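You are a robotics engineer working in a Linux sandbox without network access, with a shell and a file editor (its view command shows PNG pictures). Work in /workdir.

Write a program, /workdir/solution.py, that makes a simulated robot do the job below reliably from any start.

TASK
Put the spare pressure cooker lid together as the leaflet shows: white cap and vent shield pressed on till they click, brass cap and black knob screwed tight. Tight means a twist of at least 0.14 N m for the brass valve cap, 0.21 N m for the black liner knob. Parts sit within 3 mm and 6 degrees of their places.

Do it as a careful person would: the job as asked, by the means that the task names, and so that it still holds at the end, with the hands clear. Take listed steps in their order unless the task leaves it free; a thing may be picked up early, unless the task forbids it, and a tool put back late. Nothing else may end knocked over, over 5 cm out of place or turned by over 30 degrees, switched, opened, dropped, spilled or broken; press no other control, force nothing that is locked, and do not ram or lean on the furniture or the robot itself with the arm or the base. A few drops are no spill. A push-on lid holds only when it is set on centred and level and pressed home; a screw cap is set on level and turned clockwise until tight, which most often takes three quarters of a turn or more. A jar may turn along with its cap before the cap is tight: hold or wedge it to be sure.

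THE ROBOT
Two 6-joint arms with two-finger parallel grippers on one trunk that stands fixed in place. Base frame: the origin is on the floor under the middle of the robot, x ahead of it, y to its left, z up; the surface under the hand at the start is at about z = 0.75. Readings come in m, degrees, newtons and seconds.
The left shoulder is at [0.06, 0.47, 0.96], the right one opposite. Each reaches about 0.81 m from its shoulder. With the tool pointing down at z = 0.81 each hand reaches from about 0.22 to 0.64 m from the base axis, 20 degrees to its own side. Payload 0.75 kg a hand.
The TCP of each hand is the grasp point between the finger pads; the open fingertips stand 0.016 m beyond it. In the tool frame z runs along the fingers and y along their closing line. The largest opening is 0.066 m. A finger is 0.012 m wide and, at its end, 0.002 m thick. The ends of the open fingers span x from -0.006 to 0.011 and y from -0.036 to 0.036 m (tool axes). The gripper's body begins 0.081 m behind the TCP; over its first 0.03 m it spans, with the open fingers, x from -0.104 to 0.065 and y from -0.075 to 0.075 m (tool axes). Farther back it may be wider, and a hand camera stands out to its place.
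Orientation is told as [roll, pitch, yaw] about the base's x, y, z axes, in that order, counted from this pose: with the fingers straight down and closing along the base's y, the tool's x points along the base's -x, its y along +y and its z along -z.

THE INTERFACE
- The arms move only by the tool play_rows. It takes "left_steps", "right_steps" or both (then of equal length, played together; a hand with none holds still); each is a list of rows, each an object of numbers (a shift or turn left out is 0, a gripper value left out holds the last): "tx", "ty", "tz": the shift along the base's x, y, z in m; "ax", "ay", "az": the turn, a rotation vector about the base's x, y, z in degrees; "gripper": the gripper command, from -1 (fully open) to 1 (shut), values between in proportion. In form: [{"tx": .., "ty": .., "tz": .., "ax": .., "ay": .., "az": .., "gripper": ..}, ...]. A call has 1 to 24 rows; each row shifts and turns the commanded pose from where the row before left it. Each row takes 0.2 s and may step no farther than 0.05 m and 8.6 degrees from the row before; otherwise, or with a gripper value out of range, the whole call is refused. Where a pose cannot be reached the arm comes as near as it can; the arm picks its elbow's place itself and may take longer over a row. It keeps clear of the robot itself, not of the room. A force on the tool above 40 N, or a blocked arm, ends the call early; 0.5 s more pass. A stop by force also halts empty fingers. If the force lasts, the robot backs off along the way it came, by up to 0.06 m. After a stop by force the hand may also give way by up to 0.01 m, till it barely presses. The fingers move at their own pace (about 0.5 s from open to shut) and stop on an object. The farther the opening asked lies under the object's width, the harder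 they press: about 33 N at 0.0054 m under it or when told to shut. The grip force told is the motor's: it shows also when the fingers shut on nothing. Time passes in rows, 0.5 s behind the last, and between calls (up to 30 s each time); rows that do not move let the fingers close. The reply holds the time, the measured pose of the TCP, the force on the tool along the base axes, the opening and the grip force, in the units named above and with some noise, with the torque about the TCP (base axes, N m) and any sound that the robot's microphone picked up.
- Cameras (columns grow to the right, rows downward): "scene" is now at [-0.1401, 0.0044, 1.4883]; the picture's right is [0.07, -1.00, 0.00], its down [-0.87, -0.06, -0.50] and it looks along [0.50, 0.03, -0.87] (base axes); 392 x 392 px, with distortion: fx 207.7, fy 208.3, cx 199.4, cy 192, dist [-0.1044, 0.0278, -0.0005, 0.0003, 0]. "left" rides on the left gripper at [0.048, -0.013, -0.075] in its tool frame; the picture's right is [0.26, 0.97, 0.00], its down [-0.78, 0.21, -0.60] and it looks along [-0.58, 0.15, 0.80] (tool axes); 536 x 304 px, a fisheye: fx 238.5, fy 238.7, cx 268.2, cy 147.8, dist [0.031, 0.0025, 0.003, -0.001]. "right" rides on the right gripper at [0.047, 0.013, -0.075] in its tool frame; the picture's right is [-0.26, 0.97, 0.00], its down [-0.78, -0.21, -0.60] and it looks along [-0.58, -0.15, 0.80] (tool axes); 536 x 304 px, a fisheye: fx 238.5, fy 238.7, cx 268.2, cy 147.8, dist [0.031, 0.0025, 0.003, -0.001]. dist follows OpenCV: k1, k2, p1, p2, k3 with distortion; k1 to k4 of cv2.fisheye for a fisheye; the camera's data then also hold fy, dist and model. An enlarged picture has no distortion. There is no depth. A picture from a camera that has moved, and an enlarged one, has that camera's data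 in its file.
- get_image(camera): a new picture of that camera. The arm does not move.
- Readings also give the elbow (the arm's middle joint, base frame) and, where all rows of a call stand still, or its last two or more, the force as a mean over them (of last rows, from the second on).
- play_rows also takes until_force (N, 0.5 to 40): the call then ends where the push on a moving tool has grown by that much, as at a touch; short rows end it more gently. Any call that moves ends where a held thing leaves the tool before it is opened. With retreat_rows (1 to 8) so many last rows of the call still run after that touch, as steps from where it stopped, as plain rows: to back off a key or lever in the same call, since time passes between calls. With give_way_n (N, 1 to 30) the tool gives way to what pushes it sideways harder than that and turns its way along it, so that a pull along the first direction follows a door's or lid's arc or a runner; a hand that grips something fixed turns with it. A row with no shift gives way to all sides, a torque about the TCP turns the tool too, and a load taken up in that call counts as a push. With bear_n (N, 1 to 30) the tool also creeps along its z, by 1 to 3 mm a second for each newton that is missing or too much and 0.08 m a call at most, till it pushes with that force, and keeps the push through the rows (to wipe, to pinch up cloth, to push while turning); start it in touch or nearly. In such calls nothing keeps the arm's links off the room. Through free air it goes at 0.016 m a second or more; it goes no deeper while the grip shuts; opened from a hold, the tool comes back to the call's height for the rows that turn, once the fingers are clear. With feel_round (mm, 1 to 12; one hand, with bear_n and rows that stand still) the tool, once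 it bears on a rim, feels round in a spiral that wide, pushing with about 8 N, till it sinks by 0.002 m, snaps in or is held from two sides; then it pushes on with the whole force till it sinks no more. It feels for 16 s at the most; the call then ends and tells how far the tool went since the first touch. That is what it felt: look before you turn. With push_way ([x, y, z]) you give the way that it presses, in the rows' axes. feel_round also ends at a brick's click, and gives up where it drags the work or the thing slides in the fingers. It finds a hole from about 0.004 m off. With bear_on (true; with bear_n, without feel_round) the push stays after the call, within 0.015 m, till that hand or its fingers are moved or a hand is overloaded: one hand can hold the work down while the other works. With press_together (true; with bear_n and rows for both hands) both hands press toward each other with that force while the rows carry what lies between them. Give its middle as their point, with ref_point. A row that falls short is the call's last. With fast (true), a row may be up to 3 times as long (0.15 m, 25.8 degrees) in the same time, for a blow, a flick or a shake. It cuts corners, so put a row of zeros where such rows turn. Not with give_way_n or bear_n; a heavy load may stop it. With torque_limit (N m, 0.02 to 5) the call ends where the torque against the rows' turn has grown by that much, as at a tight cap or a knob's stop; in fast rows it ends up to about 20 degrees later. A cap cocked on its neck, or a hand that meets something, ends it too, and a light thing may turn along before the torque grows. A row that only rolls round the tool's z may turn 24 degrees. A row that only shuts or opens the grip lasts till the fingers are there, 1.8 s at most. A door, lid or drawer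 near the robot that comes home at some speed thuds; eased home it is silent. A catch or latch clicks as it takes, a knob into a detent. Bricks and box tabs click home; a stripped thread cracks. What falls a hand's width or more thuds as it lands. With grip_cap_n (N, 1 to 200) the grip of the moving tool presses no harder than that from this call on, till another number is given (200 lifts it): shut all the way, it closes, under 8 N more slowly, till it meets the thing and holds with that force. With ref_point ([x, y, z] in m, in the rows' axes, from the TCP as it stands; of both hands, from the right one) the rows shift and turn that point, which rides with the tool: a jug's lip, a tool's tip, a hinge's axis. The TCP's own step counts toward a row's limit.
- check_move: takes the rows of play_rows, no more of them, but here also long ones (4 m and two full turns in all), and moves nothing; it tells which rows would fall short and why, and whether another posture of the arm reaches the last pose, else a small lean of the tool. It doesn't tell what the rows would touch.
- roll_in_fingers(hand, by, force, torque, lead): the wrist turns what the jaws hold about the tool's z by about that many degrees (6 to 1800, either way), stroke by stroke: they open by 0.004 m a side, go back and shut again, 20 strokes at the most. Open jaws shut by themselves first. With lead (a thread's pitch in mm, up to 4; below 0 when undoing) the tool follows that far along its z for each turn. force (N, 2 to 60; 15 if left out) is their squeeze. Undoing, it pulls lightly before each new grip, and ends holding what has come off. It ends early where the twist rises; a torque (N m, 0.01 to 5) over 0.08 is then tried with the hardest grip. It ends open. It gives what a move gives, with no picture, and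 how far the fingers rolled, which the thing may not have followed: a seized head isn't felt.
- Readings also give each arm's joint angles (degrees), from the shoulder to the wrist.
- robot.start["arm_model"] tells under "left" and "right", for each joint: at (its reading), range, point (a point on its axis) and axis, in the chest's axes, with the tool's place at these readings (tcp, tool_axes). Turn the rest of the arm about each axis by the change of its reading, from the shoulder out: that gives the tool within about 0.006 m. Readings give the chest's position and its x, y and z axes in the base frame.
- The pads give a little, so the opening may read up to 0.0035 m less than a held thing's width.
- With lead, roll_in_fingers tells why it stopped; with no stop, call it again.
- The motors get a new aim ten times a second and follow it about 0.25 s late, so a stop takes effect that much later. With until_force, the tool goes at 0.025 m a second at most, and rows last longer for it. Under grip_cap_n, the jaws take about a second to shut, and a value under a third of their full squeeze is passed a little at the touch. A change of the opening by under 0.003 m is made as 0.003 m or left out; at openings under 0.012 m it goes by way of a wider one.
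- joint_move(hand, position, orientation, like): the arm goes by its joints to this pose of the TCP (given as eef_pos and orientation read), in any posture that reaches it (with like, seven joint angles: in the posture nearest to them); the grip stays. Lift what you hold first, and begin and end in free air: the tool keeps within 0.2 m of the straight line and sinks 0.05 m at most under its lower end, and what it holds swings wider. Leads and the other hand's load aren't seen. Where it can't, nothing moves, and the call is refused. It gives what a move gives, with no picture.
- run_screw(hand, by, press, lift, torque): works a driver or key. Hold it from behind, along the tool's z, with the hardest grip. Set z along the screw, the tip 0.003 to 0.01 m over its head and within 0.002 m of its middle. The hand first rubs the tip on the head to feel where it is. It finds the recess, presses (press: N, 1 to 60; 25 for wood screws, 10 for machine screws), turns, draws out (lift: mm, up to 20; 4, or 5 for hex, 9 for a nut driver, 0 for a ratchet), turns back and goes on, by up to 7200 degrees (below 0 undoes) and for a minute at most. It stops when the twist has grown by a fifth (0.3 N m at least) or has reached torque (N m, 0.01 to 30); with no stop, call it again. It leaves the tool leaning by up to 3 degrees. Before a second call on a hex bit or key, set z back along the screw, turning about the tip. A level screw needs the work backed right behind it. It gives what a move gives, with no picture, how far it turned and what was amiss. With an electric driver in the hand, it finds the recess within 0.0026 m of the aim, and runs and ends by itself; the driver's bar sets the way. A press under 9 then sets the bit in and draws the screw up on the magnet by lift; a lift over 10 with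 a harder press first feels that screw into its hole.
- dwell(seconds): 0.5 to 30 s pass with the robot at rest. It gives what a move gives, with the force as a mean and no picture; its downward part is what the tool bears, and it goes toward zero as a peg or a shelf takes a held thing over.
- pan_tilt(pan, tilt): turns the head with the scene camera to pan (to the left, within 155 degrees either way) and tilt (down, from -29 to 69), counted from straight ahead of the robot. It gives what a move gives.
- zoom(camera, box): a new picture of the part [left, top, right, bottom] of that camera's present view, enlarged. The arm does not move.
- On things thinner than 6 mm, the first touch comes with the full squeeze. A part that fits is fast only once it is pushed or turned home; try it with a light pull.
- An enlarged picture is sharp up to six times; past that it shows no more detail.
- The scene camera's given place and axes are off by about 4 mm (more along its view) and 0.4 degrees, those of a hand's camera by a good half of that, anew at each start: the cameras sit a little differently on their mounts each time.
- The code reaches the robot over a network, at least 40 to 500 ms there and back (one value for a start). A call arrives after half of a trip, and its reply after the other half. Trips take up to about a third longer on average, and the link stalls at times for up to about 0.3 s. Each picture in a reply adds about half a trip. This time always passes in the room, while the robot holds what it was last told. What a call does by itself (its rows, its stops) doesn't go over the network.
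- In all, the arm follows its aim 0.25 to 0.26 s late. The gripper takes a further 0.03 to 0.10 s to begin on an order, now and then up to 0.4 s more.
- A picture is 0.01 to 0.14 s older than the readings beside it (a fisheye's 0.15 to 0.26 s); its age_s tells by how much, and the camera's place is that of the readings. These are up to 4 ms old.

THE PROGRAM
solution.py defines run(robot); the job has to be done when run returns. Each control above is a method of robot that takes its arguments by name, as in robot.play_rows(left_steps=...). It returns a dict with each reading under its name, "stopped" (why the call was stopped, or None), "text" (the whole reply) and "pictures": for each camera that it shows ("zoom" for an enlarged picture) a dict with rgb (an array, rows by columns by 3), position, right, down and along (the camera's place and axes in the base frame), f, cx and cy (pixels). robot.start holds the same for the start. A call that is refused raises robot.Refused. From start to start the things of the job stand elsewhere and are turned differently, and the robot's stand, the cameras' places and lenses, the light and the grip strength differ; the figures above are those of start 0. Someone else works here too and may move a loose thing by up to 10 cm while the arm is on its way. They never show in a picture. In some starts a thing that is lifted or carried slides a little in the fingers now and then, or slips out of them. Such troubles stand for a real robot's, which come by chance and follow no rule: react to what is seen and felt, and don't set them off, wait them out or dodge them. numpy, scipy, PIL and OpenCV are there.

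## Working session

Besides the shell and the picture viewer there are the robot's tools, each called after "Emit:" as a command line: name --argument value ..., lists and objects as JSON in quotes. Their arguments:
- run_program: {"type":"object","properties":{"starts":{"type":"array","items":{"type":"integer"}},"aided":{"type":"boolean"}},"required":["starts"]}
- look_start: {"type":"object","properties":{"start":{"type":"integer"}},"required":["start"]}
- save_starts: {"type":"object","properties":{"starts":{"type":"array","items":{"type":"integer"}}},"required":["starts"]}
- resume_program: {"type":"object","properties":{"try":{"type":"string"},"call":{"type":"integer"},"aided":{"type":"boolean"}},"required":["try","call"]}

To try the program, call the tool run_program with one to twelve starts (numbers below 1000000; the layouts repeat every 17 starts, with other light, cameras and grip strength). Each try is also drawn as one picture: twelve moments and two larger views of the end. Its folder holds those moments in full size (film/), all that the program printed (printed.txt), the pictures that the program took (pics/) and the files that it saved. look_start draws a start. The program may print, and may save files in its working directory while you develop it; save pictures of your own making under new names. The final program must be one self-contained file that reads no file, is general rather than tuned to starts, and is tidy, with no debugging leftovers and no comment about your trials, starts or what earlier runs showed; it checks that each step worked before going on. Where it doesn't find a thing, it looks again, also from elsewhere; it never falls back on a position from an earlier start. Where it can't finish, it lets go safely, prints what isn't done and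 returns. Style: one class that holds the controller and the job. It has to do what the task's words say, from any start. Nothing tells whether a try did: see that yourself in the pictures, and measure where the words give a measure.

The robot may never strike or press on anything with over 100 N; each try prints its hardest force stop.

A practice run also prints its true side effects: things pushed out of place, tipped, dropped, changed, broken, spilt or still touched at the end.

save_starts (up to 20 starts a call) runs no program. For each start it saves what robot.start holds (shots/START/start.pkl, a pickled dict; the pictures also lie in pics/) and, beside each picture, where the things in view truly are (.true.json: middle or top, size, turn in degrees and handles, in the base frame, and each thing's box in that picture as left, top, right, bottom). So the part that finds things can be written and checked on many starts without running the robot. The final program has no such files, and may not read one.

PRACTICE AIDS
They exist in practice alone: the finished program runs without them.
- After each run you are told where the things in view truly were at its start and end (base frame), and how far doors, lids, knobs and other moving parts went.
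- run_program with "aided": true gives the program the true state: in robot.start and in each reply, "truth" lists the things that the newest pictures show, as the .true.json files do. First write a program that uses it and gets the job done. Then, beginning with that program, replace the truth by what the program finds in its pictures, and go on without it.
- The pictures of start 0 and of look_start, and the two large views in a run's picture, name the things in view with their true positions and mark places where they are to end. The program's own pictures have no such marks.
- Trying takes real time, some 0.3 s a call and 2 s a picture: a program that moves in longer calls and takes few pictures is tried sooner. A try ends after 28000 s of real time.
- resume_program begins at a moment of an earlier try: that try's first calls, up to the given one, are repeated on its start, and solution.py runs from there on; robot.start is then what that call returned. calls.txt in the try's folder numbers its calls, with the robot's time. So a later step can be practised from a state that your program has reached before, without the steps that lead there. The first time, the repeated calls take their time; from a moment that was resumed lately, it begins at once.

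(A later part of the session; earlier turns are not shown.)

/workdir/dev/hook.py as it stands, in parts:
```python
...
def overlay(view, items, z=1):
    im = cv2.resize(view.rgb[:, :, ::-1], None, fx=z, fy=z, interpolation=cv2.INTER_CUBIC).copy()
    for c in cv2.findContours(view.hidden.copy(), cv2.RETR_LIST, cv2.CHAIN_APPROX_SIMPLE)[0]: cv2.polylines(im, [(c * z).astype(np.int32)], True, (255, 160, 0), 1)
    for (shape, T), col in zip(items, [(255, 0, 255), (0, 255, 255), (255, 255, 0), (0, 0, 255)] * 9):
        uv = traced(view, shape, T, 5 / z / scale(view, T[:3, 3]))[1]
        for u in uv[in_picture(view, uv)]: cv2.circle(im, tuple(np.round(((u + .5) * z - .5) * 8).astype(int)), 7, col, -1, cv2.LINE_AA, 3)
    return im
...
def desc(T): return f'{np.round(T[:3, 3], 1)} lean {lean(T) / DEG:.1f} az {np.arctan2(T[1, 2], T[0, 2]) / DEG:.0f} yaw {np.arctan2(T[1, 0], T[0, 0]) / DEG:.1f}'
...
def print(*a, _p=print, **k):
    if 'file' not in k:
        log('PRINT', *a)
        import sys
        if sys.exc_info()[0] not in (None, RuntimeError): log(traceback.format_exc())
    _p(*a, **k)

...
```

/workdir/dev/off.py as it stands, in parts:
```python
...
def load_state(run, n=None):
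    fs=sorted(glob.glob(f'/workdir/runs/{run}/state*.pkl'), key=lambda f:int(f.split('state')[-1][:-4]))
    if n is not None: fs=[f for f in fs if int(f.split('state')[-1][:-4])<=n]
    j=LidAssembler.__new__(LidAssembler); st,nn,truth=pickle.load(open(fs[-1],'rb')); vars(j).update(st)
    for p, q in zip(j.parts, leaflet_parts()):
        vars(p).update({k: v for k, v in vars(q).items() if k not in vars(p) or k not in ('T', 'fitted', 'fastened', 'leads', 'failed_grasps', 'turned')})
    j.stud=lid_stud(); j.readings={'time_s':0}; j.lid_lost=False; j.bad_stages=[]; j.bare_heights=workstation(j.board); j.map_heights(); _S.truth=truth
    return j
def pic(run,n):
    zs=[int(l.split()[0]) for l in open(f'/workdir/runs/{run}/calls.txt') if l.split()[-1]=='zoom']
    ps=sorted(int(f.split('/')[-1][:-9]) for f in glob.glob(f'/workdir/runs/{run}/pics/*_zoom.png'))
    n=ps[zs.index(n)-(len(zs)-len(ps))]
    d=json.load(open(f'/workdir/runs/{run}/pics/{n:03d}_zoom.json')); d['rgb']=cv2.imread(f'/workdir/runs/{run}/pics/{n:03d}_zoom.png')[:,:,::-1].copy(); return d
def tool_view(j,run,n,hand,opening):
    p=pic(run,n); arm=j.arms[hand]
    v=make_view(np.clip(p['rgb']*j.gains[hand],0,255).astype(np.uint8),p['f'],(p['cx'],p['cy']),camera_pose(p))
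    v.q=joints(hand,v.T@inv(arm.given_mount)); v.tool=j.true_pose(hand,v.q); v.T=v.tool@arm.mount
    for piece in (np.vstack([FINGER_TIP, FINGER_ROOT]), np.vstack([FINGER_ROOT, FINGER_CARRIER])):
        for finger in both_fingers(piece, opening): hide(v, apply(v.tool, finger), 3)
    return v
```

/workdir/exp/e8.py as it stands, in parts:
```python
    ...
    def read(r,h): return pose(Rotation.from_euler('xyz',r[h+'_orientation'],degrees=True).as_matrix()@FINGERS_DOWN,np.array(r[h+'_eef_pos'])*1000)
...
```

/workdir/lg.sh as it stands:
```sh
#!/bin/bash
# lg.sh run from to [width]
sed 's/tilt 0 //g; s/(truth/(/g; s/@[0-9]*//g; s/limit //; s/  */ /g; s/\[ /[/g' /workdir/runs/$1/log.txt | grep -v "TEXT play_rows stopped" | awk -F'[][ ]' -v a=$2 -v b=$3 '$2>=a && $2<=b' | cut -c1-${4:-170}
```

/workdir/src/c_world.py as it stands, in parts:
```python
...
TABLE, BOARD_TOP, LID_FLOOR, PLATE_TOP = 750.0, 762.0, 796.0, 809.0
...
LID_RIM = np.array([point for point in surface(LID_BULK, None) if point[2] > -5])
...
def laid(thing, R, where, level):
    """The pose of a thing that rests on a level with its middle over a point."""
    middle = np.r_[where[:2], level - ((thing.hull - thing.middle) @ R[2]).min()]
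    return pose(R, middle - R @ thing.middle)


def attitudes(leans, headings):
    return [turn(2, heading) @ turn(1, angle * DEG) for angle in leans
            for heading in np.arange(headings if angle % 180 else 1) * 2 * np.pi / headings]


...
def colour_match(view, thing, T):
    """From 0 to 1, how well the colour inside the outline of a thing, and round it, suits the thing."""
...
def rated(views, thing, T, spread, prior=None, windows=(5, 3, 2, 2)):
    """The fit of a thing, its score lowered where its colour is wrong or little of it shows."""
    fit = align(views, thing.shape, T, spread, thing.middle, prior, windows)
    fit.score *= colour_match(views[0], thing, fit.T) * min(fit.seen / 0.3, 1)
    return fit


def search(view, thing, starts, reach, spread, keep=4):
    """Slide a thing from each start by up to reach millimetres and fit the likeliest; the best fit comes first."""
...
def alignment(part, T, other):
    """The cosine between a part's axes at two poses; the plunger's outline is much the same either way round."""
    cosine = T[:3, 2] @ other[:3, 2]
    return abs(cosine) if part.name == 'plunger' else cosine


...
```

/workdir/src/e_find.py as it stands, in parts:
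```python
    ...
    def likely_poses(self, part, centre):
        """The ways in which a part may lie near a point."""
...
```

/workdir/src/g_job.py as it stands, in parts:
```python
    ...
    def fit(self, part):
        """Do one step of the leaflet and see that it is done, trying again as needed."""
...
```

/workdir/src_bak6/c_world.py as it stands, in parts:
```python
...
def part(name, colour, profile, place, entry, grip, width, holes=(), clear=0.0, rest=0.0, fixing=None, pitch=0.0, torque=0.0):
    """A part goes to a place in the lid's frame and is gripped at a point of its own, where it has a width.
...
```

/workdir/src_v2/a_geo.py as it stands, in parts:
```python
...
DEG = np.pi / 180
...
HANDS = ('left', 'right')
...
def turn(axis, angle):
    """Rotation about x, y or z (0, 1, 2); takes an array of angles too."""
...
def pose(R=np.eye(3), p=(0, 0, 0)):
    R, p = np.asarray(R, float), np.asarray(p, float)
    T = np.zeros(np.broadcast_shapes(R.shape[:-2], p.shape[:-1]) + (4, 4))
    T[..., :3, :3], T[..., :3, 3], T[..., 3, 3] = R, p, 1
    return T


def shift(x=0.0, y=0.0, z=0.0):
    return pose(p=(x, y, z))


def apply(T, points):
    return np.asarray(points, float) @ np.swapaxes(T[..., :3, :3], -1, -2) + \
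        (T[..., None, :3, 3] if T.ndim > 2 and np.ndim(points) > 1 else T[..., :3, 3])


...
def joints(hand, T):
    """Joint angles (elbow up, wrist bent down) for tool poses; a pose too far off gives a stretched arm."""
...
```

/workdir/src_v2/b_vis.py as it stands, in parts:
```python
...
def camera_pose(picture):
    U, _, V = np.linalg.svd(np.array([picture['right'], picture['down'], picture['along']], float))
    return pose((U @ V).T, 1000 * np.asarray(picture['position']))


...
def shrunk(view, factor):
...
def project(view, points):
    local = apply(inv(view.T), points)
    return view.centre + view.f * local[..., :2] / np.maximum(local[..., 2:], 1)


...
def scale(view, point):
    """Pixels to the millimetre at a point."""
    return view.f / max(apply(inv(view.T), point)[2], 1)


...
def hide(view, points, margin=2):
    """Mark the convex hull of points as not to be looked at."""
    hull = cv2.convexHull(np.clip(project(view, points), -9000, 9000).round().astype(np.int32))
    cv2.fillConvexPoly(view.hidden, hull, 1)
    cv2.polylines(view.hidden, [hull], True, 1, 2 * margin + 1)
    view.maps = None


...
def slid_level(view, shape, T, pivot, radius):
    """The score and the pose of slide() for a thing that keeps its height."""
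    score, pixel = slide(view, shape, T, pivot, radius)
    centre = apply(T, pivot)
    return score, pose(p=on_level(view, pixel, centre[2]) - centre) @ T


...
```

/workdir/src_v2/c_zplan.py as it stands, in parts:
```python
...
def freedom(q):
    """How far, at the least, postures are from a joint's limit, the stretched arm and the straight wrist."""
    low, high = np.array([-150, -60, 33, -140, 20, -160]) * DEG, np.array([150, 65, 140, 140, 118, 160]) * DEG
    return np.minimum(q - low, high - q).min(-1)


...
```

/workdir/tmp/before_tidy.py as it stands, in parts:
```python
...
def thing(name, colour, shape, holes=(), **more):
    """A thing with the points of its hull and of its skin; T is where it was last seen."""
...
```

```bash
cd /workdir && cat src/b_vis.py
```

```text
# Things are modelled as solids of revolution and found by laying their outlines on the edges in a picture.

# At a corner of a profile there shows its circle, the wall that follows it, or the circle where it is the silhouette.
RIM, WALL, BROW = 1, 2, 4
CELL = 0.2


def body(profile, at=(0, 0, 0)):
    """A solid of revolution; the profile runs anticlockwise as rows of radius, height and what shows."""
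    profile = np.array(profile, float)
    low = profile[:, 1].min()
    corners = (profile[:, :2] - (0, low)) / CELL + 1
    filled = np.zeros(corners.max(0).astype(int)[::-1] + 3, np.uint8)
    cv2.fillPoly(filled, [np.round(corners * 16).astype(np.int32)], 1, shift=4)
    filled[:, 0] = filled[:, 1]
    return SimpleNamespace(profile=profile, at=np.array(at, float), low=low,
                           filled=cv2.erode(filled, np.ones((3, 3), np.uint8)) > 0)


def set_at(shape, at):
    return [SimpleNamespace(**{**vars(b), 'at': b.at + at}) for b in shape]


def surface(shape, spacing):
    """Points spread over the bodies, or without a spacing only on the circles at their corners."""
    circles = []
    for b in shape:
        for start, end in zip(b.profile[:, :2], np.roll(b.profile[:, :2], -1, 0)):
            for r, z in np.linspace(start, end, int(norm(end - start) / spacing) + 1 if spacing else 1, endpoint=False):
                count = int(2 * np.pi * r / (spacing or min(r / 4 + 0.1, 12))) + 1
                a = np.linspace(0, 2 * np.pi, count, endpoint=False)
                circles.append(b.at + np.c_[r * np.cos(a), r * np.sin(a), np.full_like(a, z)])
    return np.vstack(circles)


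def outline(shape, eye, spacing):
    """Points and tangents of the edges of a list of bodies that are seen from an eye."""
    points, tangents = [], []
    for b in shape:
        e = eye - b.at
        for k, (r, z, shows) in enumerate(b.profile):
            if int(shows) & (RIM | BROW):
                a = np.linspace(0, 2 * np.pi, int(np.clip(2 * np.pi * r / spacing, 12, 110)), endpoint=False)
                if int(shows) & BROW:
                    facing = [dz * (e[0] * np.cos(a) + e[1] * np.sin(a) - r) - dr * (e[2] - z)
                              for dr, dz in np.diff(b.profile[k - 1:k + 2, :2], axis=0)]
                    a = a[facing[0] * facing[1] < 0]
                points.append(b.at + np.c_[r * np.cos(a), r * np.sin(a), np.full_like(a, z)])
                tangents.append(np.c_[-np.sin(a), np.cos(a), 0 * a])
            if int(shows) & WALL:
                dr, dz = b.profile[k + 1, :2] - (r, z)
                graze = (dz * r - dr * (z - e[2])) / (dz * np.hypot(e[0], e[1]) + 1e-12)
                count = max(int(np.hypot(dr, dz) / spacing), 1)
                for side in (1, -1) if abs(graze) < 1 else ():
                    a = np.arctan2(e[1], e[0]) + side * np.arccos(graze)
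                    out = np.array([np.cos(a), np.sin(a), 0])
                    along = dr * out + dz * UP
                    points.append(b.at + r * out + z * UP + (np.arange(count)[:, None] + 0.5) / count * along)
                    tangents.append(np.tile(unit(along), (count, 1)))
    points, tangents = np.vstack(points), np.vstack(tangents)
    seen = ~covered(shape, points, eye)
    return points[seen], tangents[seen]


def along_lines(lines, shares):
    """Points and tangents at a column of shares along lines, each given by its start and its way."""
    return (np.vstack([start + shares * way for start, way in lines]),
            np.vstack([unit(way) + 0 * shares for _, way in lines]))


def covered(shape, points, eye):
    """Which points have one of the bodies between them and the eye."""
    ray = points[:, None] + unit(eye - points)[:, None] * (0.8 * np.arange(1, 41) ** 1.2)[:, None]
    hit = np.zeros(len(points), bool)
    for b in shape:
        rows, columns = b.filled.shape
        r = np.hypot(ray[..., 0] - b.at[0], ray[..., 1] - b.at[1]) / CELL + 1.5
        z = (ray[..., 2] - b.at[2] - b.low) / CELL + 1.5
        hit |= b.filled[np.clip(z.astype(int), 0, rows - 1), np.minimum(r.astype(int), columns - 1)].any(1)
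    return hit


def camera_pose(picture):
    U, _, V = np.linalg.svd(np.array([picture['right'], picture['down'], picture['along']], float))
    return pose((U @ V).T, 1000 * np.asarray(picture['position']))


def make_view(rgb, f, centre, T):
    """An undistorted picture with its camera and its colour gradients."""
    smooth = cv2.GaussianBlur(np.sqrt(rgb.astype(np.float32) + 8) * 22, (0, 0), 0.8)
    return SimpleNamespace(rgb=rgb, f=f, centre=np.asarray(centre, float), T=T, smooth=smooth, maps=None,
                           gx=cv2.Sobel(smooth, -1, 1, 0, scale=1 / 8), gy=cv2.Sobel(smooth, -1, 0, 1, scale=1 / 8),
                           hidden=np.zeros(rgb.shape[:2], np.uint8))


def shrunk(view, factor):
    if factor > 0.9:
        return view
    size = int(round(len(view.rgb) * factor))
    factor = size / len(view.rgb)
    small = make_view(cv2.resize(view.rgb, (size, size), interpolation=cv2.INTER_AREA), view.f * factor,
                      (view.centre + 0.5) * factor - 0.5, view.T)
    small.hidden = cv2.resize(view.hidden, (size, size), interpolation=cv2.INTER_NEAREST)
    return small


def project(view, points):
    local = apply(inv(view.T), points)
    return view.centre + view.f * local[..., :2] / np.maximum(local[..., 2:], 1)


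def sight(view, pixels):
    """Directions in which pixels look."""
    xy = (np.asarray(pixels, float) - view.centre) / view.f
    return unit(np.concatenate([xy, np.ones_like(xy[..., :1])], -1) @ view.T[:3, :3].T)


def on_level(view, pixels, z):
    way = sight(view, pixels)
    return view.T[:3, 3] + way * (z - view.T[2, 3]) / np.minimum(way[..., 2:], -1e-3)


def scale(view, point):
    """Pixels to the millimetre at a point."""
    return view.f / max(apply(inv(view.T), point)[2], 1)


def in_picture(view, pixels, margin=3):
    return ((pixels > margin) & (pixels < len(view.rgb) - 1 - margin)).all(-1)


def shown(view, pixels):
    ok = in_picture(view, pixels)
    ok[ok] = view.hidden[pixels[ok, 1].astype(int), pixels[ok, 0].astype(int)] == 0
    return ok


def sample(image, pixels):
    pixels = pixels.astype(np.float32)
    return cv2.remap(image, pixels[..., 0], pixels[..., 1], cv2.INTER_CUBIC, borderMode=cv2.BORDER_REPLICATE)


def hide(view, points, margin=2):
    """Mark the convex hull of points as not to be looked at."""
    hull = cv2.convexHull(np.clip(project(view, points), -9000, 9000).round().astype(np.int32))
    cv2.fillConvexPoly(view.hidden, hull, 1)
    cv2.polylines(view.hidden, [hull], True, 1, 2 * margin + 1)
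    view.maps = None


def hide_skin(view, points):
    """Mask what a thing covers, given points on it that are under a millimetre apart; its holes stay open."""
    pixels = project(view, points)
    ok = in_picture(view, pixels, 0)
    if ok.any():
        dots, size = np.zeros_like(view.hidden), int(0.5 * view.f / apply(inv(view.T), points[ok])[:, 2].min()) + 2
        dots[tuple(pixels[ok].round().astype(int).T[::-1])] = 1
        view.hidden |= cv2.dilate(dots, cv2.getStructuringElement(cv2.MORPH_ELLIPSE, (2 * size + 1,) * 2))
        view.maps = None


def traced(view, shape, T, spacing):
    """The outline of a shape (bodies, or fixed points and tangents) at a pose: points, pixels and normals."""
    if isinstance(shape, list):
        shape = outline(shape, apply(inv(T), view.T[:3, 3]), spacing)
    points = apply(T, shape[0])
    pixels = project(view, points)
    along = unit(project(view, points + 0.05 * shape[1] @ T[:3, :3].T) - pixels)
    return points, pixels, np.c_[-along[:, 1], along[:, 0]]


def strength(across, along):
    edge = np.maximum(across - 1.4 * along, 0)
    return edge / (edge + 5)


def nearest_edges(view, pixels, normals, window):
    """Offset along its normal from each pixel to the most fitting edge within a window, and its strength."""
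    offsets = np.arange(-window - 0.5, window + 0.6, 0.5)
    line = pixels[:, None] + normals[:, None] * offsets[:, None]
    gx, gy = sample(view.gx, line), sample(view.gy, line)
    nx, ny = normals[:, 0, None, None], normals[:, 1, None, None]
    across = norm(gx * nx + gy * ny, axis=2)
    peak = (across[:, 1:-1] >= across[:, :-2]) & (across[:, 1:-1] > across[:, 2:])
    good = peak * strength(across, norm(gx * ny - gy * nx, axis=2))[:, 1:-1]
    k, i = (good * np.exp(-(offsets[1:-1] / window) ** 2)).argmax(1), np.arange(len(pixels))
    before, at, after = across[i, k], across[i, k + 1], across[i, k + 2]
    between = 0.25 * (before - after) / np.minimum(before - 2 * at + after, -1e-6)
    return offsets[k + 1] + np.clip(between, -0.5, 0.5), good[i, k]


def align(views, shape, T, spread, pivot=(0, 0, 0), prior=None, windows=(6, 4, 2.5, 2)):
    """Fit the pose of a shape to edges; spread tells how far the six parts of its step from prior may go."""
    prior = T if prior is None else prior
    stiffness = np.diag(np.asarray(spread, float) ** -2.0)
    no_fit = SimpleNamespace(T=T, score=0.0, seen=0.0)
    for window in windows:
        found, total = [], 0
        for view in views:
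            centre = apply(T, pivot)
            points, pixels, normals = traced(view, shape, T, 4 / scale(view, centre))
            ok = shown(view, pixels)
            total += len(ok)
            if ok.sum() > 5:
                points, pixels, normals = points[ok], pixels[ok], normals[ok]
                G = np.stack([((project(view, points + 0.01 * e) - pixels) * normals).sum(1) * 100
                              for e in np.eye(3)], 1)
                found.append((np.c_[G, np.cross(points - centre, G)], *nearest_edges(view, pixels, normals, window)))
        if not found:
            return no_fit
        J, offset, good = (np.concatenate(column) for column in zip(*found))
        off_prior, step = difference(T, prior, pivot), np.zeros(6)
        for _ in range(6):
            weight = 0.5 * good / (1 + ((offset - J @ step) / (0.3 * window)) ** 2) ** 2
            information = J.T @ (J * weight[:, None])
            step = np.linalg.solve(information + stiffness, J.T @ (weight * offset) - stiffness @ off_prior)
        T = moved(T, step, pivot)
    support = good * np.exp(-((offset - J @ step) / 1.2) ** 2)
    return SimpleNamespace(T=T, score=support.mean(), seen=len(good) / total)


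def edge_maps(view):
    """For eight directions, how much more edge there is at a pixel than round it."""
    if view.maps is None:
        view.maps = []
        for c, s in zip(np.cos(np.arange(8) * np.pi / 8), np.sin(np.arange(8) * np.pi / 8)):
            edge = strength(norm(view.gx * c + view.gy * s, axis=2), 0.85 * norm(view.gx * s - view.gy * c, axis=2))
            edge = edge.astype(np.float32) * (view.hidden == 0)
            view.maps.append(cv2.GaussianBlur(edge, (0, 0), 1.2) - 0.7 * cv2.GaussianBlur(edge, (0, 0), 5))
    return view.maps


def slide(view, shape, T, pivot, radius):
    """Slide an outline over the picture by up to radius pixels: its best fit and where the pivot then shows."""
    centre = apply(T, pivot)
    _, pixels, normals = traced(view, shape, T, 2.5 / scale(view, centre))
    directions = np.round(np.arctan2(normals[:, 1], normals[:, 0]) / (np.pi / 8)).astype(int) % 8
    maps, size = edge_maps(view), 2 * radius + 1
    votes = np.zeros((size, size), np.float32)
    for (u, v), k in zip(np.round(pixels).astype(int) - radius, directions):
        patch = maps[k][max(v, 0):max(v + size, 0), max(u, 0):max(u + size, 0)]
        votes[max(-v, 0):max(-v, 0) + patch.shape[0], max(-u, 0):max(-u, 0) + patch.shape[1]] += patch
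    v, u = np.unravel_index(votes.argmax(), votes.shape)
    return votes.max() / len(pixels), project(view, centre) + (u - radius, v - radius)


def slid_level(view, shape, T, pivot, radius):
    """The score and the pose of slide() for a thing that keeps its height."""
    score, pixel = slide(view, shape, T, pivot, radius)
    centre = apply(T, pivot)
    return score, pose(p=on_level(view, pixel, centre[2]) - centre) @ T


def slid_round(view, shape, T, pivot, radius):
    """The score and the pose of slide() for a camera that may be turned."""
    score, pixel = slide(view, shape, T, pivot, radius)
    eye = view.T[:3, 3]
    return score, pose(swing(unit(apply(T, pivot) - eye), sight(view, pixel)), eye) @ pose(p=-eye) @ T
```

```bash
cd /workdir && sed -n '/^def board_edges/,$p' src/c_world.py | sed -n '8,200p'; sed -n 92,102p src/c_world.py; cat > tmp/w1.py <<'EOF'
exec(open('dev/off.py').read())
run='052_start184'; j=load_state(run,194); part=j.parts[1]
j.lid=pose(j.lid[:3,:3],(509.2,-76.5,796.9))
v=tool_view(j,run,236,'right',36)
centre=np.array([330,-92.,760]); print(project(v,centre), v.rgb.shape, j.gains)
hide(v,apply(j.lid,LID_RIM))
fits=search(v,part,j.likely_poses(part,centre),22,[20,20,4,6*DEG,6*DEG,10*DEG],6)
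for f in fits: print(round(f.score,2),round(f.seen,2),desc(f.T),round(colour_match(v,part,f.T),2))
cv2.imwrite('tmp/m.jpg',overlay(v,[(part.shape,fits[0].T)]))
u=project(v,apply(fits[0].T,part.middle)).astype(int); print(v.rgb[u[1]-40:u[1]+41:10,u[0]])
EOF
python3 tmp/w1.py
```

```text
def laid(thing, R, where, level):
    """The pose of a thing that rests on a level with its middle over a point."""
    middle = np.r_[where[:2], level - ((thing.hull - thing.middle) @ R[2]).min()]
    return pose(R, middle - R @ thing.middle)


def attitudes(leans, headings):
    return [turn(2, heading) @ turn(1, angle * DEG) for angle in leans
            for heading in np.arange(headings if angle % 180 else 1) * 2 * np.pi / headings]


# Telling things apart

def colours(rgb):
    """Masks of the pixels of each colour."""
    r, g, b = np.moveaxis(rgb.astype(np.float32) + 4, -1, 0)
    masks = {'red': r > 2 * g, 'blue': (b > 1.45 * r) & (b > 1.05 * g), 'green': (g > 1.13 * r) & (g > 1.08 * b)}
    masks['brass'] = (b < 0.56 * g) & (r > 0.75 * g) & ~masks['red']
    masks['grey'] = masks['black'] = ~np.any(list(masks.values()), 0)
    return masks


def pixels_at(view, pixels):
    return view.rgb[tuple(pixels[shown(view, pixels)].astype(int).T[::-1])]


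def tint(view, points):
    """The gains that make the colour at some points grey."""
    rgb = pixels_at(view, project(view, points)).astype(float) + 1
    return np.median(rgb.mean(1, keepdims=True) / rgb, axis=0) if len(rgb) else np.ones(3)


def colour_match(view, thing, T):
    """From 0 to 1, how well the colour inside the outline of a thing, and round it, suits the thing."""
    inside = project(view, apply(T, thing.skin[::len(thing.skin) // 500 + 1]))
    around = inside.mean(0) + unit(inside - inside.mean(0)) * 0.65 * np.ptp(inside, axis=0).max()
    inside, around = pixels_at(view, inside), pixels_at(view, around)
    if min(len(inside), len(around)) < 20:
        return 0.0
    share = {colour: mask.mean() for colour, mask in colours(inside).items()}
    match = min(share[thing.colour] / 0.35, 1)
    if thing.colour in ('black', 'grey'):
        brightness = np.percentile(inside.mean(1), 80) / (np.median(around.mean(1)) + 1)
        match *= np.clip((1.4 - brightness) / 0.4 if thing.colour == 'black' else (brightness - 0.3) / 0.3, 0, 1)
        match *= np.clip(1.4 - 4 * (share['red'] + share['brass'] + share['blue']), 0, 1)
    return match


def shows_mouth(view, part, T):
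    """Whether the top of a part faces the camera and yet is as dark in its middle as the part's open end would be."""
    if unit(apply(inv(T), view.T[:3, 3]) - part.middle)[2] < 0.25:
        return False
    mouth, circle = part.shape[0].profile[0, 0], turn(2, SPINS)[:, :, 0]
    middle, edge = (np.median(sample(view.smooth, project(view, apply(
        T, radii[:, None, None] * circle + (part.height - 1.5) * UP))).mean(2))
        for radii in (np.linspace(0.1, 0.85, 12) * mouth, np.linspace(0.6, 2.5, 3) + mouth))
    return middle < 0.78 * edge


def rated(views, thing, T, spread, prior=None, windows=(5, 3, 2, 2)):
    """The fit of a thing, its score lowered where its colour is wrong or little of it shows."""
    fit = align(views, thing.shape, T, spread, thing.middle, prior, windows)
    fit.score *= colour_match(views[0], thing, fit.T) * min(fit.seen / 0.3, 1)
    return fit


def search(view, thing, starts, reach, spread, keep=4):
    """Slide a thing from each start by up to reach millimetres and fit the likeliest; the best fit comes first."""
    size = scale(view, apply(starts[0], thing.middle))
    coarse = shrunk(view, (90 if thing.radius > 50 else 36) / norm([thing.radius, thing.height / 2]) / size)
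    radius = int(reach * size * coarse.f / view.f) + 2
    slid = [slid_level(coarse, thing.shape, T, thing.middle, radius) for T in starts]
    slid = sorted(slid, key=lambda s: -s[0])[:3 * keep]
    slid = sorted(slid, key=lambda s: -s[0] * colour_match(coarse, thing, s[1]))[:keep]
    fits = [rated([coarse], thing, T, spread, windows=(4, 2.5, 2)) for _, T in slid]
    fine = shrunk(view, 5 / size)
    if fine.f > coarse.f:
        fits = [rated([fine], thing, fit.T, spread, T, (4, 2.5, 2)) for fit, (_, T) in zip(fits, slid)]
    return sorted(fits, key=lambda fit: -fit.score)


def alignment(part, T, other):
    """The cosine between a part's axes at two poses; the plunger's outline is much the same either way round."""
    cosine = T[:3, 2] @ other[:3, 2]
    return abs(cosine) if part.name == 'plunger' else cosine


def spring_side(view, plunger, T):
    """Above zero where the fine dashes of the plunger's spring lie on the half that a pose takes for the upper one."""
    eye = apply(inv(T), view.T[:3, 3])
    a, z = np.meshgrid(np.arctan2(eye[1], eye[0]) + np.linspace(-0.9, 0.9, 60), np.arange(2.5, 23.55, 0.1))
    pixels = project(view, apply(T, np.dstack([plunger.radius * np.cos(a), plunger.radius * np.sin(a), z])))
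    wall = sample(view.smooth, pixels)
    fine = cv2.GaussianBlur(wall, (0, 0), 1.5) - cv2.GaussianBlur(wall, (0, 0), 1.5, sigmaY=6)
    fine = (norm(fine, axis=2) * shown(view, pixels)) ** 2
    return np.log((fine[z > 14].mean() + 0.01) / (fine[z < 11].mean() + 0.01))


def blobs(view, size):
    """Pixels round which edges run in all directions, as round a small thing."""
    shows = (view.hidden == 0)[..., None]
    length = norm(np.dstack([view.gx, view.gy]), axis=2, keepdims=True)
    gx, gy = (g * shows * np.sqrt(length / (length + 6)) / (length + 1) for g in (view.gx, view.gy))
    xx, xy, yy = (cv2.GaussianBlur((a * b).sum(2), (0, 0), size) for a, b in ((gx, gx), (gx, gy), (gy, gy)))
    roundness = (xx + yy) / 2 - np.hypot((xx - yy) / 2, xy)
    peaks = (roundness == cv2.dilate(roundness, np.ones((int(2 * size),) * 2))) & (roundness > 0.08)
    return np.argwhere(peaks)[:, ::-1].astype(float)


# A map of heights, with a cell for each square millimetre

MAP_CORNER, MAP_SIZE = np.array([-100, -950]), (1200, 1900)


def cells(points):
    index = np.clip((points[..., :2] - MAP_CORNER + 0.5).astype(int), 0, np.array(MAP_SIZE) - 1)
    return index[..., 0], index[..., 1]


def workstation(board):
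    """Heights of the table and the board, the leaflet behind it, the tray beside it and the robot's own base."""
    grid = np.dstack([*np.indices(MAP_SIZE), np.zeros(MAP_SIZE)]) + np.r_[MAP_CORNER, 0]
    x, y, _ = np.moveaxis(apply(inv(board), grid), -1, 0)
    heights = np.where((np.abs(x) < BOARD_HALF[0]) & (np.abs(y) < BOARD_HALF[1]), BOARD_TOP, TABLE)
    heights = np.where((x > 182) & (np.abs(y) < 230), np.minimum(TABLE + 1.6 * (x - 182), 1010), heights)
    heights[(y > 545) | (grid[..., 0] < 190)] = 835
    return heaped(heights.astype(np.float32), apply(board, surface(BOARD_SOCKETS, 0.8)))


def heaped(heights, points):
    heights = heights.copy()
    np.maximum.at(heights, cells(points), points[:, 2].astype(np.float32))
    return heights


def widened(heights, margin):
    """Heights spread sideways by a margin, in the shape of an octagon."""
    heights = cv2.dilate(heights, np.ones((2 * int(0.42 * margin + 0.5) + 1,) * 2, np.uint8))
    return cv2.dilate(heights, cv2.getStructuringElement(cv2.MORPH_CROSS, (3, 3)), iterations=int(0.58 * margin + 0.5))


def headroom(heights, T, points):
    """How far the lowest of some points stays above the map, for each pose."""
    points = apply(T, points)
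    return (points[..., 2] - heights[cells(points)]).min(-1)


LEANINGS = np.array(attitudes((0, 3, 7, 11, 15, 19, 24, 30), 16))


def at_rest(heights, thing, where):
    """The lowest pose in which a wide, flat thing can lie on a map with its middle over a point."""
    poses = pose(LEANINGS, np.r_[where[:2], 0] - LEANINGS @ thing.middle)
    rises = -headroom(heights, poses, thing.skin[::53])
    return shift(z=rises.min()) @ poses[rises.argmin()]
    return [
        new_part('red float', 'red',
                 [(0, 0, 0), (4, 0, WALL | BROW), (4, 10.2, 0), (6.2, 10.2, WALL | BROW), (6.2, 22.4, BROW),
                  (5.1, 24, RIM), (0, 24, 0)],
                 place=FLOAT_SEAT + 3.3 * UP, entry=10.7, grip=(0, 0, 18.5), width=12.4),
        new_part('white cap', 'grey',
                 [(7.6, 0, RIM), (10.25, 0, RIM | WALL), (10.25, 13, RIM), (8, 15, RIM), (0, 15, 0), (0, 11, 0),
                  (6.5, 11, 0), (6.5, 1, RIM)],
                 place=FLOAT_SEAT + 19.5 * UP, entry=8, grip=(0, 0, 7.8), width=20.5, rest=1.5, fixing='press'),
        new_part('plunger', 'brass',
                 [(0, 0, 0), (3.6, 0, RIM), (5, 1.7, WALL | BROW), (5, 25, RIM), (4.05, 26, RIM), (0, 26, 0)],
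[247.55 282.43] (536, 536, 3) {'scene': array([1.04, 1.01, 0.95]), 'right': array([1.04, 1.  , 0.96]), 'left': array([1.04, 1.  , 0.96])}
0.38 1.0 [324.  -84.4 763.4] lean 86.4 az -92 yaw -90.4 1.0
0.27 1.0 [329.7 -94.4 754.3] lean 32.2 az 173 yaw 178.2 1.0
0.17 1.0 [324.4 -98.7 761. ] lean 93.0 az 79 yaw -100.6 1.0
0.17 1.0 [325.4 -85.2 760.3] lean 93.6 az -81 yaw 98.5 1.0
0.11 1.0 [309.9 -90.3 754.6] lean 28.1 az -5 yaw -1.5 1.0
0.11 1.0 [317.8 -90.3 750.9] lean 1.7 az -138 yaw -0.0 1.0
[[139 137 130]
 [157 155 147]
 [179 175 168]
 [192 190 181]
 [204 199 190]
 [210 206 195]
 [217 215 204]
 [224 220 210]
 [229 224 213]]
```

View /workdir/tmp/m.jpg

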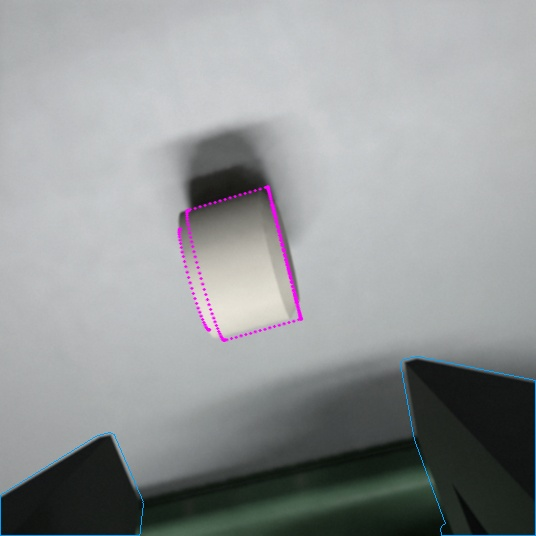

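```bash
cd /workdir && ./lg.sh 052_start184 212 237 200; grep -n zoom runs/052_start184/calls.txt | awk '$1+0>228 && $1+0<300' | tr '\n' ' '
```

```text
[212 491s] board [559.3 -67.4 762. ] lean 0.0 az -179 yaw 0.0
[212 491s] inspect white cap True [355. -139.7 758.1] lean 179.5 ( [359. -140. 757.] tilt 180 yaw 75.0 )
[212 491s] PLAN white cap right stage pitch 140 q pick [63. 50. 78. -34. 78. -41.] put [39. 35. 120. 106. 38. -148.] [330. -97.5 760.2] lean 90.0 az 90 yaw 180.0
[213 494s] fingers 36.5 -> 36.1 F 0.0
[217 506s] loose 0.69 [-1.74 1.49 -0.38 0.07 0.36 0.01]
[219 510s] loose 0.70 [-0.08 -0.04 0.13 -0.07 0.1 -0. ]
[220 512s] settle 1x 1.3 [1. 0.3 1.3 0.1 -0.2 -0.1] 
[221 514s] settle 0x 0.6 [0.1 -0.5 -0.4 -0.1 0. 0.2] 
[222 515s] fingers 0.0 -> 15.1 F 29.7
[224 518s] held 0.70 [0.89 -0.19 0.32 -0.1 0.32 0.18]
[228 529s] held 0.55 [-0.4 -0.15 0.66 0.01 -0.98 -0.15]
[229 532s] settle 0x 0.3 [-0. 0.3 -0.1 0.1 -0.5 0.2] 
[230 534s] lower to 0.0 push 0 -> 1.4 [1.3 0.4 1.4 -0.1 -0. -0.1] F [-4.1 -4.3 6.9] M [0.01 0.01 -0.05]
[231 536s] lower to -2.0 push 0 -> 1.5 [1.8 1.1 1.5 0. -0.2 0. ] F [-2.9 -3.7 8. ] M [-0.15 -0.04 0.02]
[232 537s] fingers 36.5 -> 36.4 F 0.1
[232 537s] released ( [328. -92. 760.] tilt 90 yaw 179.0 )
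[236 550s] inspect white cap False ( [331. -92. 760.] tilt 90 yaw 0.0 )
236:236 549.9 s zoom 239:239 559.7 s zoom 240:240 560.3 s zoom 241:241 560.9 s zoom 242:242 561.4 s zoom 243:243 562.0 s zoom 244:244 562.6 s zoom 245:245 563.1 s zoom 246:246 563.7 s zoom 247:247 564.3 s zoom 249:249 571.4 s zoom 251:251 576.6 s zoom 254:254 587.2 s zoom 256:256 592.4 s zoom 259:259 603.4 s zoom 262:262 612.8 s zoom 263:263 613.3 s zoom 264:264 613.9 s zoom 265:265 614.5 s zoom 266:266 615.0 s zoom 267:267 615.6 s zoom 268:268 616.1 s zoom 269:269 616.7 s zoom 270:270 617.3 s zoom 272:272 624.2 s zoom 274:274 629.5 s zoom 277:277 640.1 s zoom 279:279 644.3 s zoom 282:282 652.5 s zoom 284:284 658.5 s zoom 286:286 662.8 s zoom 288:288 667.9 s zoom 291:291 678.5 s zoom 294:294 688.4 s zoom 297:297 696.0 s zoom 299:299 700.5 s zoom 
```

```bash
cd /workdir && grep -n "leads \[('white cap', \[(0.[0-9]*, array(\[32[0-9]\., *-[89]" runs/052_start184/log.txt | cut -c1-110; cat > tmp/w1.py <<'EOF'
exec(open('dev/off.py').read())
run='052_start184'; j=load_state(run,194); part=j.parts[1]
j.lid=pose(j.lid[:3,:3],(509.2,-76.5,796.9))
true=laid(part,turn(2,90*DEG)@turn(1,90*DEG),np.array([324,-91.5,0]),TABLE)
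zs=[int(l.split()[0]) for l in open(f'runs/{run}/calls.txt') if l.split()[-1]=='zoom']
ims=[]
for n in zs:
    if not 230<n<813: continue
    p=pic(run,n); T=camera_pose(p)
    if T[2,3]>1200: continue
    hand='right'
    best=None
    for hand in HANDS:
        q=joints(hand,T@inv(j.arms[hand].given_mount))
        if np.isfinite(q).all() and freedom(q)>-3*DEG:
            v=tool_view(j,run,n,hand,36); u=project(v,apply(true,part.middle))
            if norm(u-268)<70 and scale(v,true[:3,3])>4:
                f=max((rated([shrunk(v,5/scale(v,true[:3,3]))],part,shift(x,y)@true,[4,4,3,6*DEG,6*DEG,5*DEG],windows=(9,6,4,2,2)) for x in(-2,0,2) for y in (-2,0,2)),key=lambda f:f.score)
                fits=search(v,part,j.likely_poses(part,apply(true,part.middle)+(3,-4,0)),22,[20,20,4,6*DEG,6*DEG,10*DEG],6)
                print(n,hand,'true',round(f.score,2),desc(f.T),'search',[(round(g.score,2),round(alignment(part,g.T,true),1)) for g in fits[:3]])
                ims.append(cv2.resize(overlay(v,[(part.shape,f.T)]),(268,268)))
ims+= [0*ims[0]]*(-len(ims)%4)
cv2.imwrite('tmp/m.jpg',np.vstack([np.hstack(ims[k:k+4]) for k in range(0,len(ims),4)]))
EOF
python3 tmp/w1.py 2>&1 | sed 's/np.float[0-9]*//g' | cut -c1-200
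```

```text
125:[282 652s] leads [('white cap', [(0.34, array([325., -90., 760.]))])]
131:[299 700s] leads [('white cap', [(0.46, array([323., -91., 760.]))])]
192:[492 1219s] leads [('white cap', [(0.3, array([322., -92., 760.]))])]
195:[500 1242s] leads [('white cap', [(0.44, array([323., -90., 760.])), (0.36, array([ 323., -102.,  758.]))]
198:[511 1280s] leads [('white cap', [(0.38, array([324., -99., 758.]))])]
238:[642 1628s] leads [('white cap', [(0.36, array([323., -91., 760.]))])]
240:[647 1643s] leads [('white cap', [(0.54, array([324., -90., 760.])), (0.44, array([323., -90., 760.]))])]
242:[653 1660s] leads [('white cap', [(0.41, array([325., -85., 760.]))])]
284:[785 2013s] leads [('white cap', [(0.3, array([322., -92., 760.]))])]
287:[793 2036s] leads [('white cap', [(0.43, array([323., -90., 760.])), (0.36, array([ 323., -102.,  757.]))]
290:[804 2076s] leads [('white cap', [(0.36, array([322., -87., 760.]))])]
236 right true 0.54 [325.8 -99.2 760.8] lean 90.0 az 90 yaw 91.9 search [((0.37), (-1.0)), ((0.19), (1.0)), ((0.17), (0.1))]
284 right true 0.42 [325.3 -98.8 761.7] lean 90.5 az 90 yaw -90.0 search [((0.22), (-1.0)), ((0.2), (1.0)), ((0.17), (1.0))]
294 left true 0.08 [325.8 -99.  760.7] lean 90.9 az 86 yaw -90.2 search [((0.24), (0.1)), ((0.23), (0.1)), ((0.15), (0.3))]
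294 right true 0.6 [326.2 -99.6 760.3] lean 90.1 az 90 yaw -92.0 search [((0.21), (0.1)), ((0.18), (-0.0)), ((0.17), (0.0))]
302 right true 0.45 [325.4 -99.  761.5] lean 90.3 az 90 yaw -90.0 search [((0.18), (-1.0)), ((0.16), (1.0)), ((0.11), (-1.0))]
495 right true 0.6 [326.1 -99.5 760.5] lean 90.2 az 90 yaw -91.0 search [((0.24), (0.1)), ((0.22), (-0.0)), ((0.16), (0.9))]
503 right true 0.4 [325.5 -98.5 760.9] lean 89.8 az 90 yaw 90.0 search [((0.17), (1.0)), ((0.17), (-1.0)), ((0.16), (1.0))]
514 left true 0.1 [326.1 -99.2 761.1] lean 91.6 az 87 yaw -90.5 search [((0.24), (0.1)), ((0.21), (-1.0)), ((0.2), (0.0))]
514 right true 0.59 [326.4 -99.4 760.5] lean 90.1 az 90 yaw -92.3 search [((0.2), (0.1)), ((0.19), (0.1)), ((0.18), (0.0))]
644 right true 0.45 [325.4 -98.8 761.4] lean 90.6 az 90 yaw -90.0 search [((0.22), (-1.0)), ((0.19), (1.0)), ((0.17), (1.0))]
650 right true 0.45 [325.3 -99.  761.6] lean 90.8 az 90 yaw -90.0 search [((0.19), (-1.0)), ((0.18), (1.0)), ((0.13), (1.0))]
656 right true 0.57 [326.2 -99.4 760.5] lean 89.9 az 90 yaw 91.5 search [((0.23), (-1.0)), ((0.19), (-1.0)), ((0.19), (1.0))]
788 right true 0.59 [326.1 -99.5 760.5] lean 90.1 az 90 yaw -91.3 search [((0.23), (-0.0)), ((0.22), (0.1)), ((0.17), (0.9))]
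796 right true 0.55 [326.  -99.  760.2] lean 89.9 az 90 yaw 92.5 search [((0.23), (-1.0)), ((0.19), (0.0)), ((0.15), (-1.0))]
807 right true 0.56 [326.3 -99.1 760.6] lean 90.0 az 90 yaw 93.9 search [((0.23), (-1.0)), ((0.21), (1.0)), ((0.21), (-1.0))]
810 right true 0.56 [324.  -97.7 760.9] lean 89.7 az 90 yaw 90.0 search [((0.56), (1.0)), ((0.56), (1.0)), ((0.25), (-0.5))]
812 right true 0.49 [327.6 -98.8 765. ] lean 88.8 az 88 yaw 89.9 search [((0.52), (1.0)), ((0.35), (1.0)), ((0.33), (-1.0))]
```

View /workdir/tmp/m.jpg

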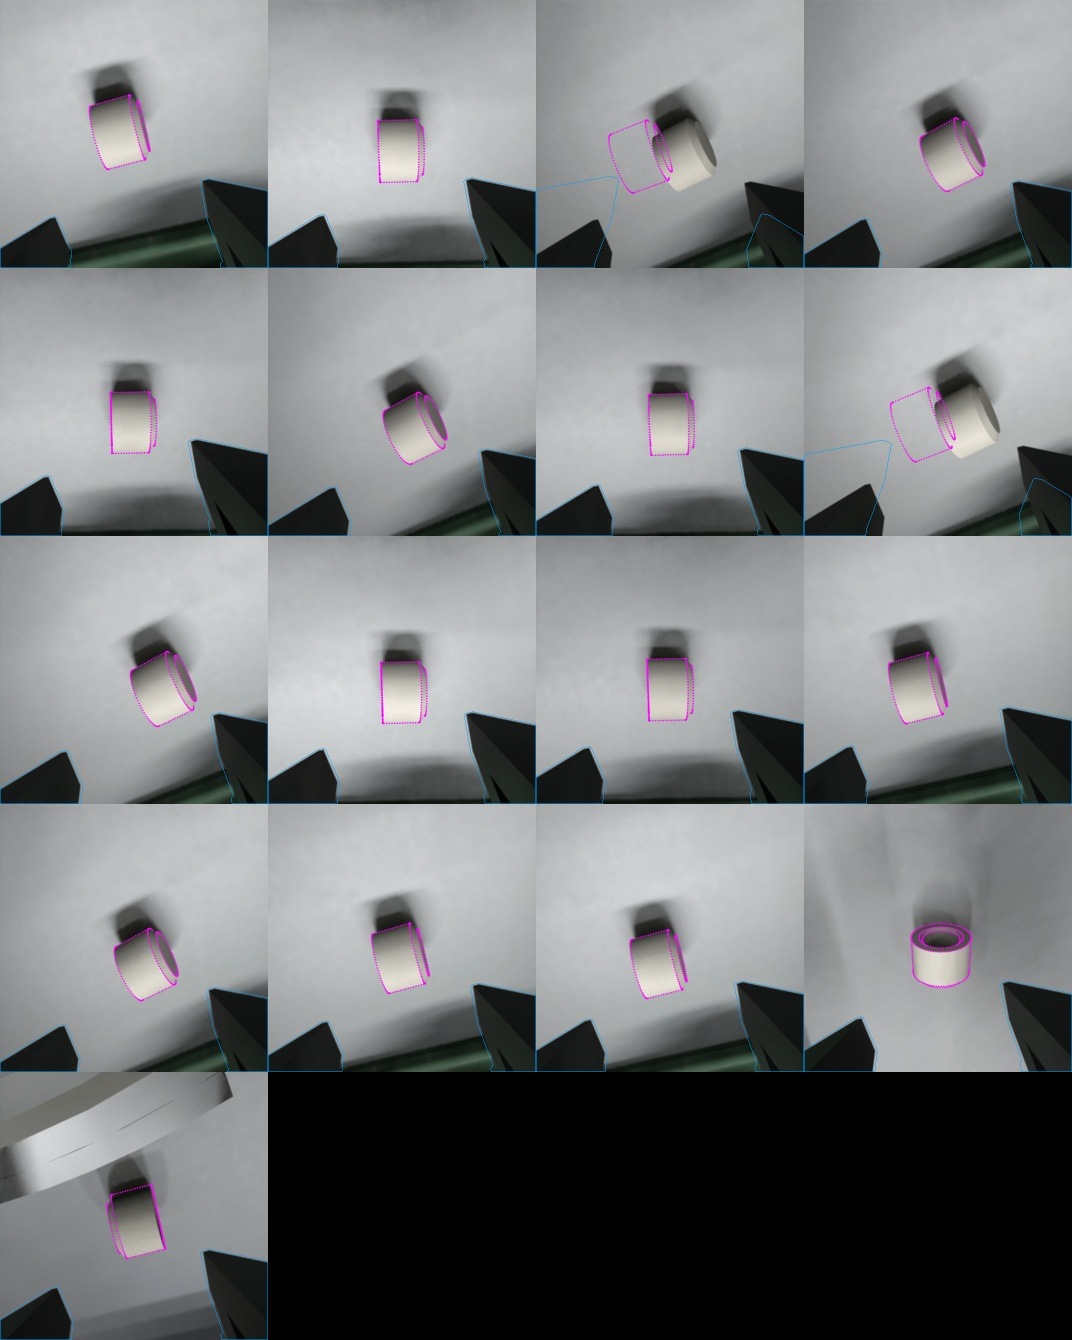

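```bash
cd /workdir && nproc && cat > tmp/w2.py <<'EOF'
exec(open('dev/off.py').read())
run='052_start184'; j=load_state(run,194); part=j.parts[1]
true=laid(part,turn(2,90*DEG)@turn(1,90*DEG),np.array([325.8,-91.7,0]),TABLE)
views=[tool_view(j,run,n,'right',36) for n in (236,284,294,302,495,503,514,644,650,656,788,796,807)]
def search2(view, thing, starts, reach, spread, keep=4, w1=(4,2.5,2), w2=(4,2.5,2)):
    size = scale(view, apply(starts[0], thing.middle))
    coarse = shrunk(view, (90 if thing.radius > 50 else 36) / norm([thing.radius, thing.height / 2]) / size)
    radius = int(reach * size * coarse.f / view.f) + 2
    slid = [slid_level(coarse, thing.shape, T, thing.middle, radius) for T in starts]
    slid = sorted(slid, key=lambda s: -s[0])[:3 * keep]
    slid = sorted(slid, key=lambda s: -s[0] * colour_match(coarse, thing, s[1]))[:keep]
    fits = [rated([coarse], thing, T, spread, windows=w1) for _, T in slid]
    fine = shrunk(view, 5 / size)
    if fine.f > coarse.f:
        fits = [rated([fine], thing, fit.T, spread, T, w2) for fit, (_, T) in zip(fits, slid)]
    return sorted(fits, key=lambda fit: -fit.score)
c=apply(true,part.middle)+(3,-4,0)
for name,nh,off,kw in [('base',18,0,{}),('w7',18,0,dict(w1=(7,4,2.5,2))),('w9',18,0,dict(w1=(9,6,4,2.5,2))),('h36 worst',36,5,{}),('h36 worst w7',36,5,dict(w1=(7,4,2.5,2))),('h48 worst',48,3.75,{}),('h36',36,0,{}),('keep12',18,0,dict(keep=12))]:
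    t=time.time(); out=[]
    for v in views:
        starts=[laid(part,turn(2,off*DEG)@R,c,TABLE) for R in attitudes((0,90,180),nh)+attitudes((28,152),8)]
        f=search2(v,part,starts,22,[20,20,4,6*DEG,6*DEG,10*DEG],**{'keep':6,**kw})[0]
        out.append(f'{f.score:.2f}{"+" if alignment(part,f.T,true)>.95 else "-"}')
    print(name,*out,f'{(time.time()-t)/len(views):.2f}s')
EOF
python3 tmp/w2.py
```

```text
2
base 0.22- 0.19- 0.24- 0.20+ 0.60+ 0.17- 0.21- 0.22- 0.19+ 0.35- 0.59+ 0.23- 0.36- 0.17s
w7 0.23- 0.19- 0.25- 0.21- 0.60+ 0.17+ 0.24- 0.22+ 0.18+ 0.35- 0.59+ 0.24- 0.36- 0.18s
w9 0.27- 0.19- 0.25- 0.24+ 0.60+ 0.19- 0.24- 0.25+ 0.24+ 0.35- 0.59+ 0.56+ 0.32- 0.18s
h36 worst 0.54+ 0.21- 0.59+ 0.46+ 0.60+ 0.40+ 0.58+ 0.45+ 0.44+ 0.57+ 0.59+ 0.56+ 0.56+ 0.21s
h36 worst w7 0.54+ 0.20+ 0.59+ 0.46+ 0.60+ 0.40+ 0.58+ 0.45+ 0.44+ 0.57+ 0.59+ 0.56+ 0.56+ 0.21s
h48 worst 0.54+ 0.43+ 0.59+ 0.46+ 0.60+ 0.40+ 0.58+ 0.45+ 0.44+ 0.57+ 0.59+ 0.56+ 0.56+ 0.23s
h36 0.54+ 0.43+ 0.59+ 0.46+ 0.60+ 0.40+ 0.58+ 0.45+ 0.44+ 0.56+ 0.59+ 0.56+ 0.56+ 0.21s
keep12 0.22- 0.19- 0.59+ 0.20+ 0.60+ 0.17- 0.58+ 0.22- 0.19+ 0.35- 0.59+ 0.25- 0.36- 0.23s
```

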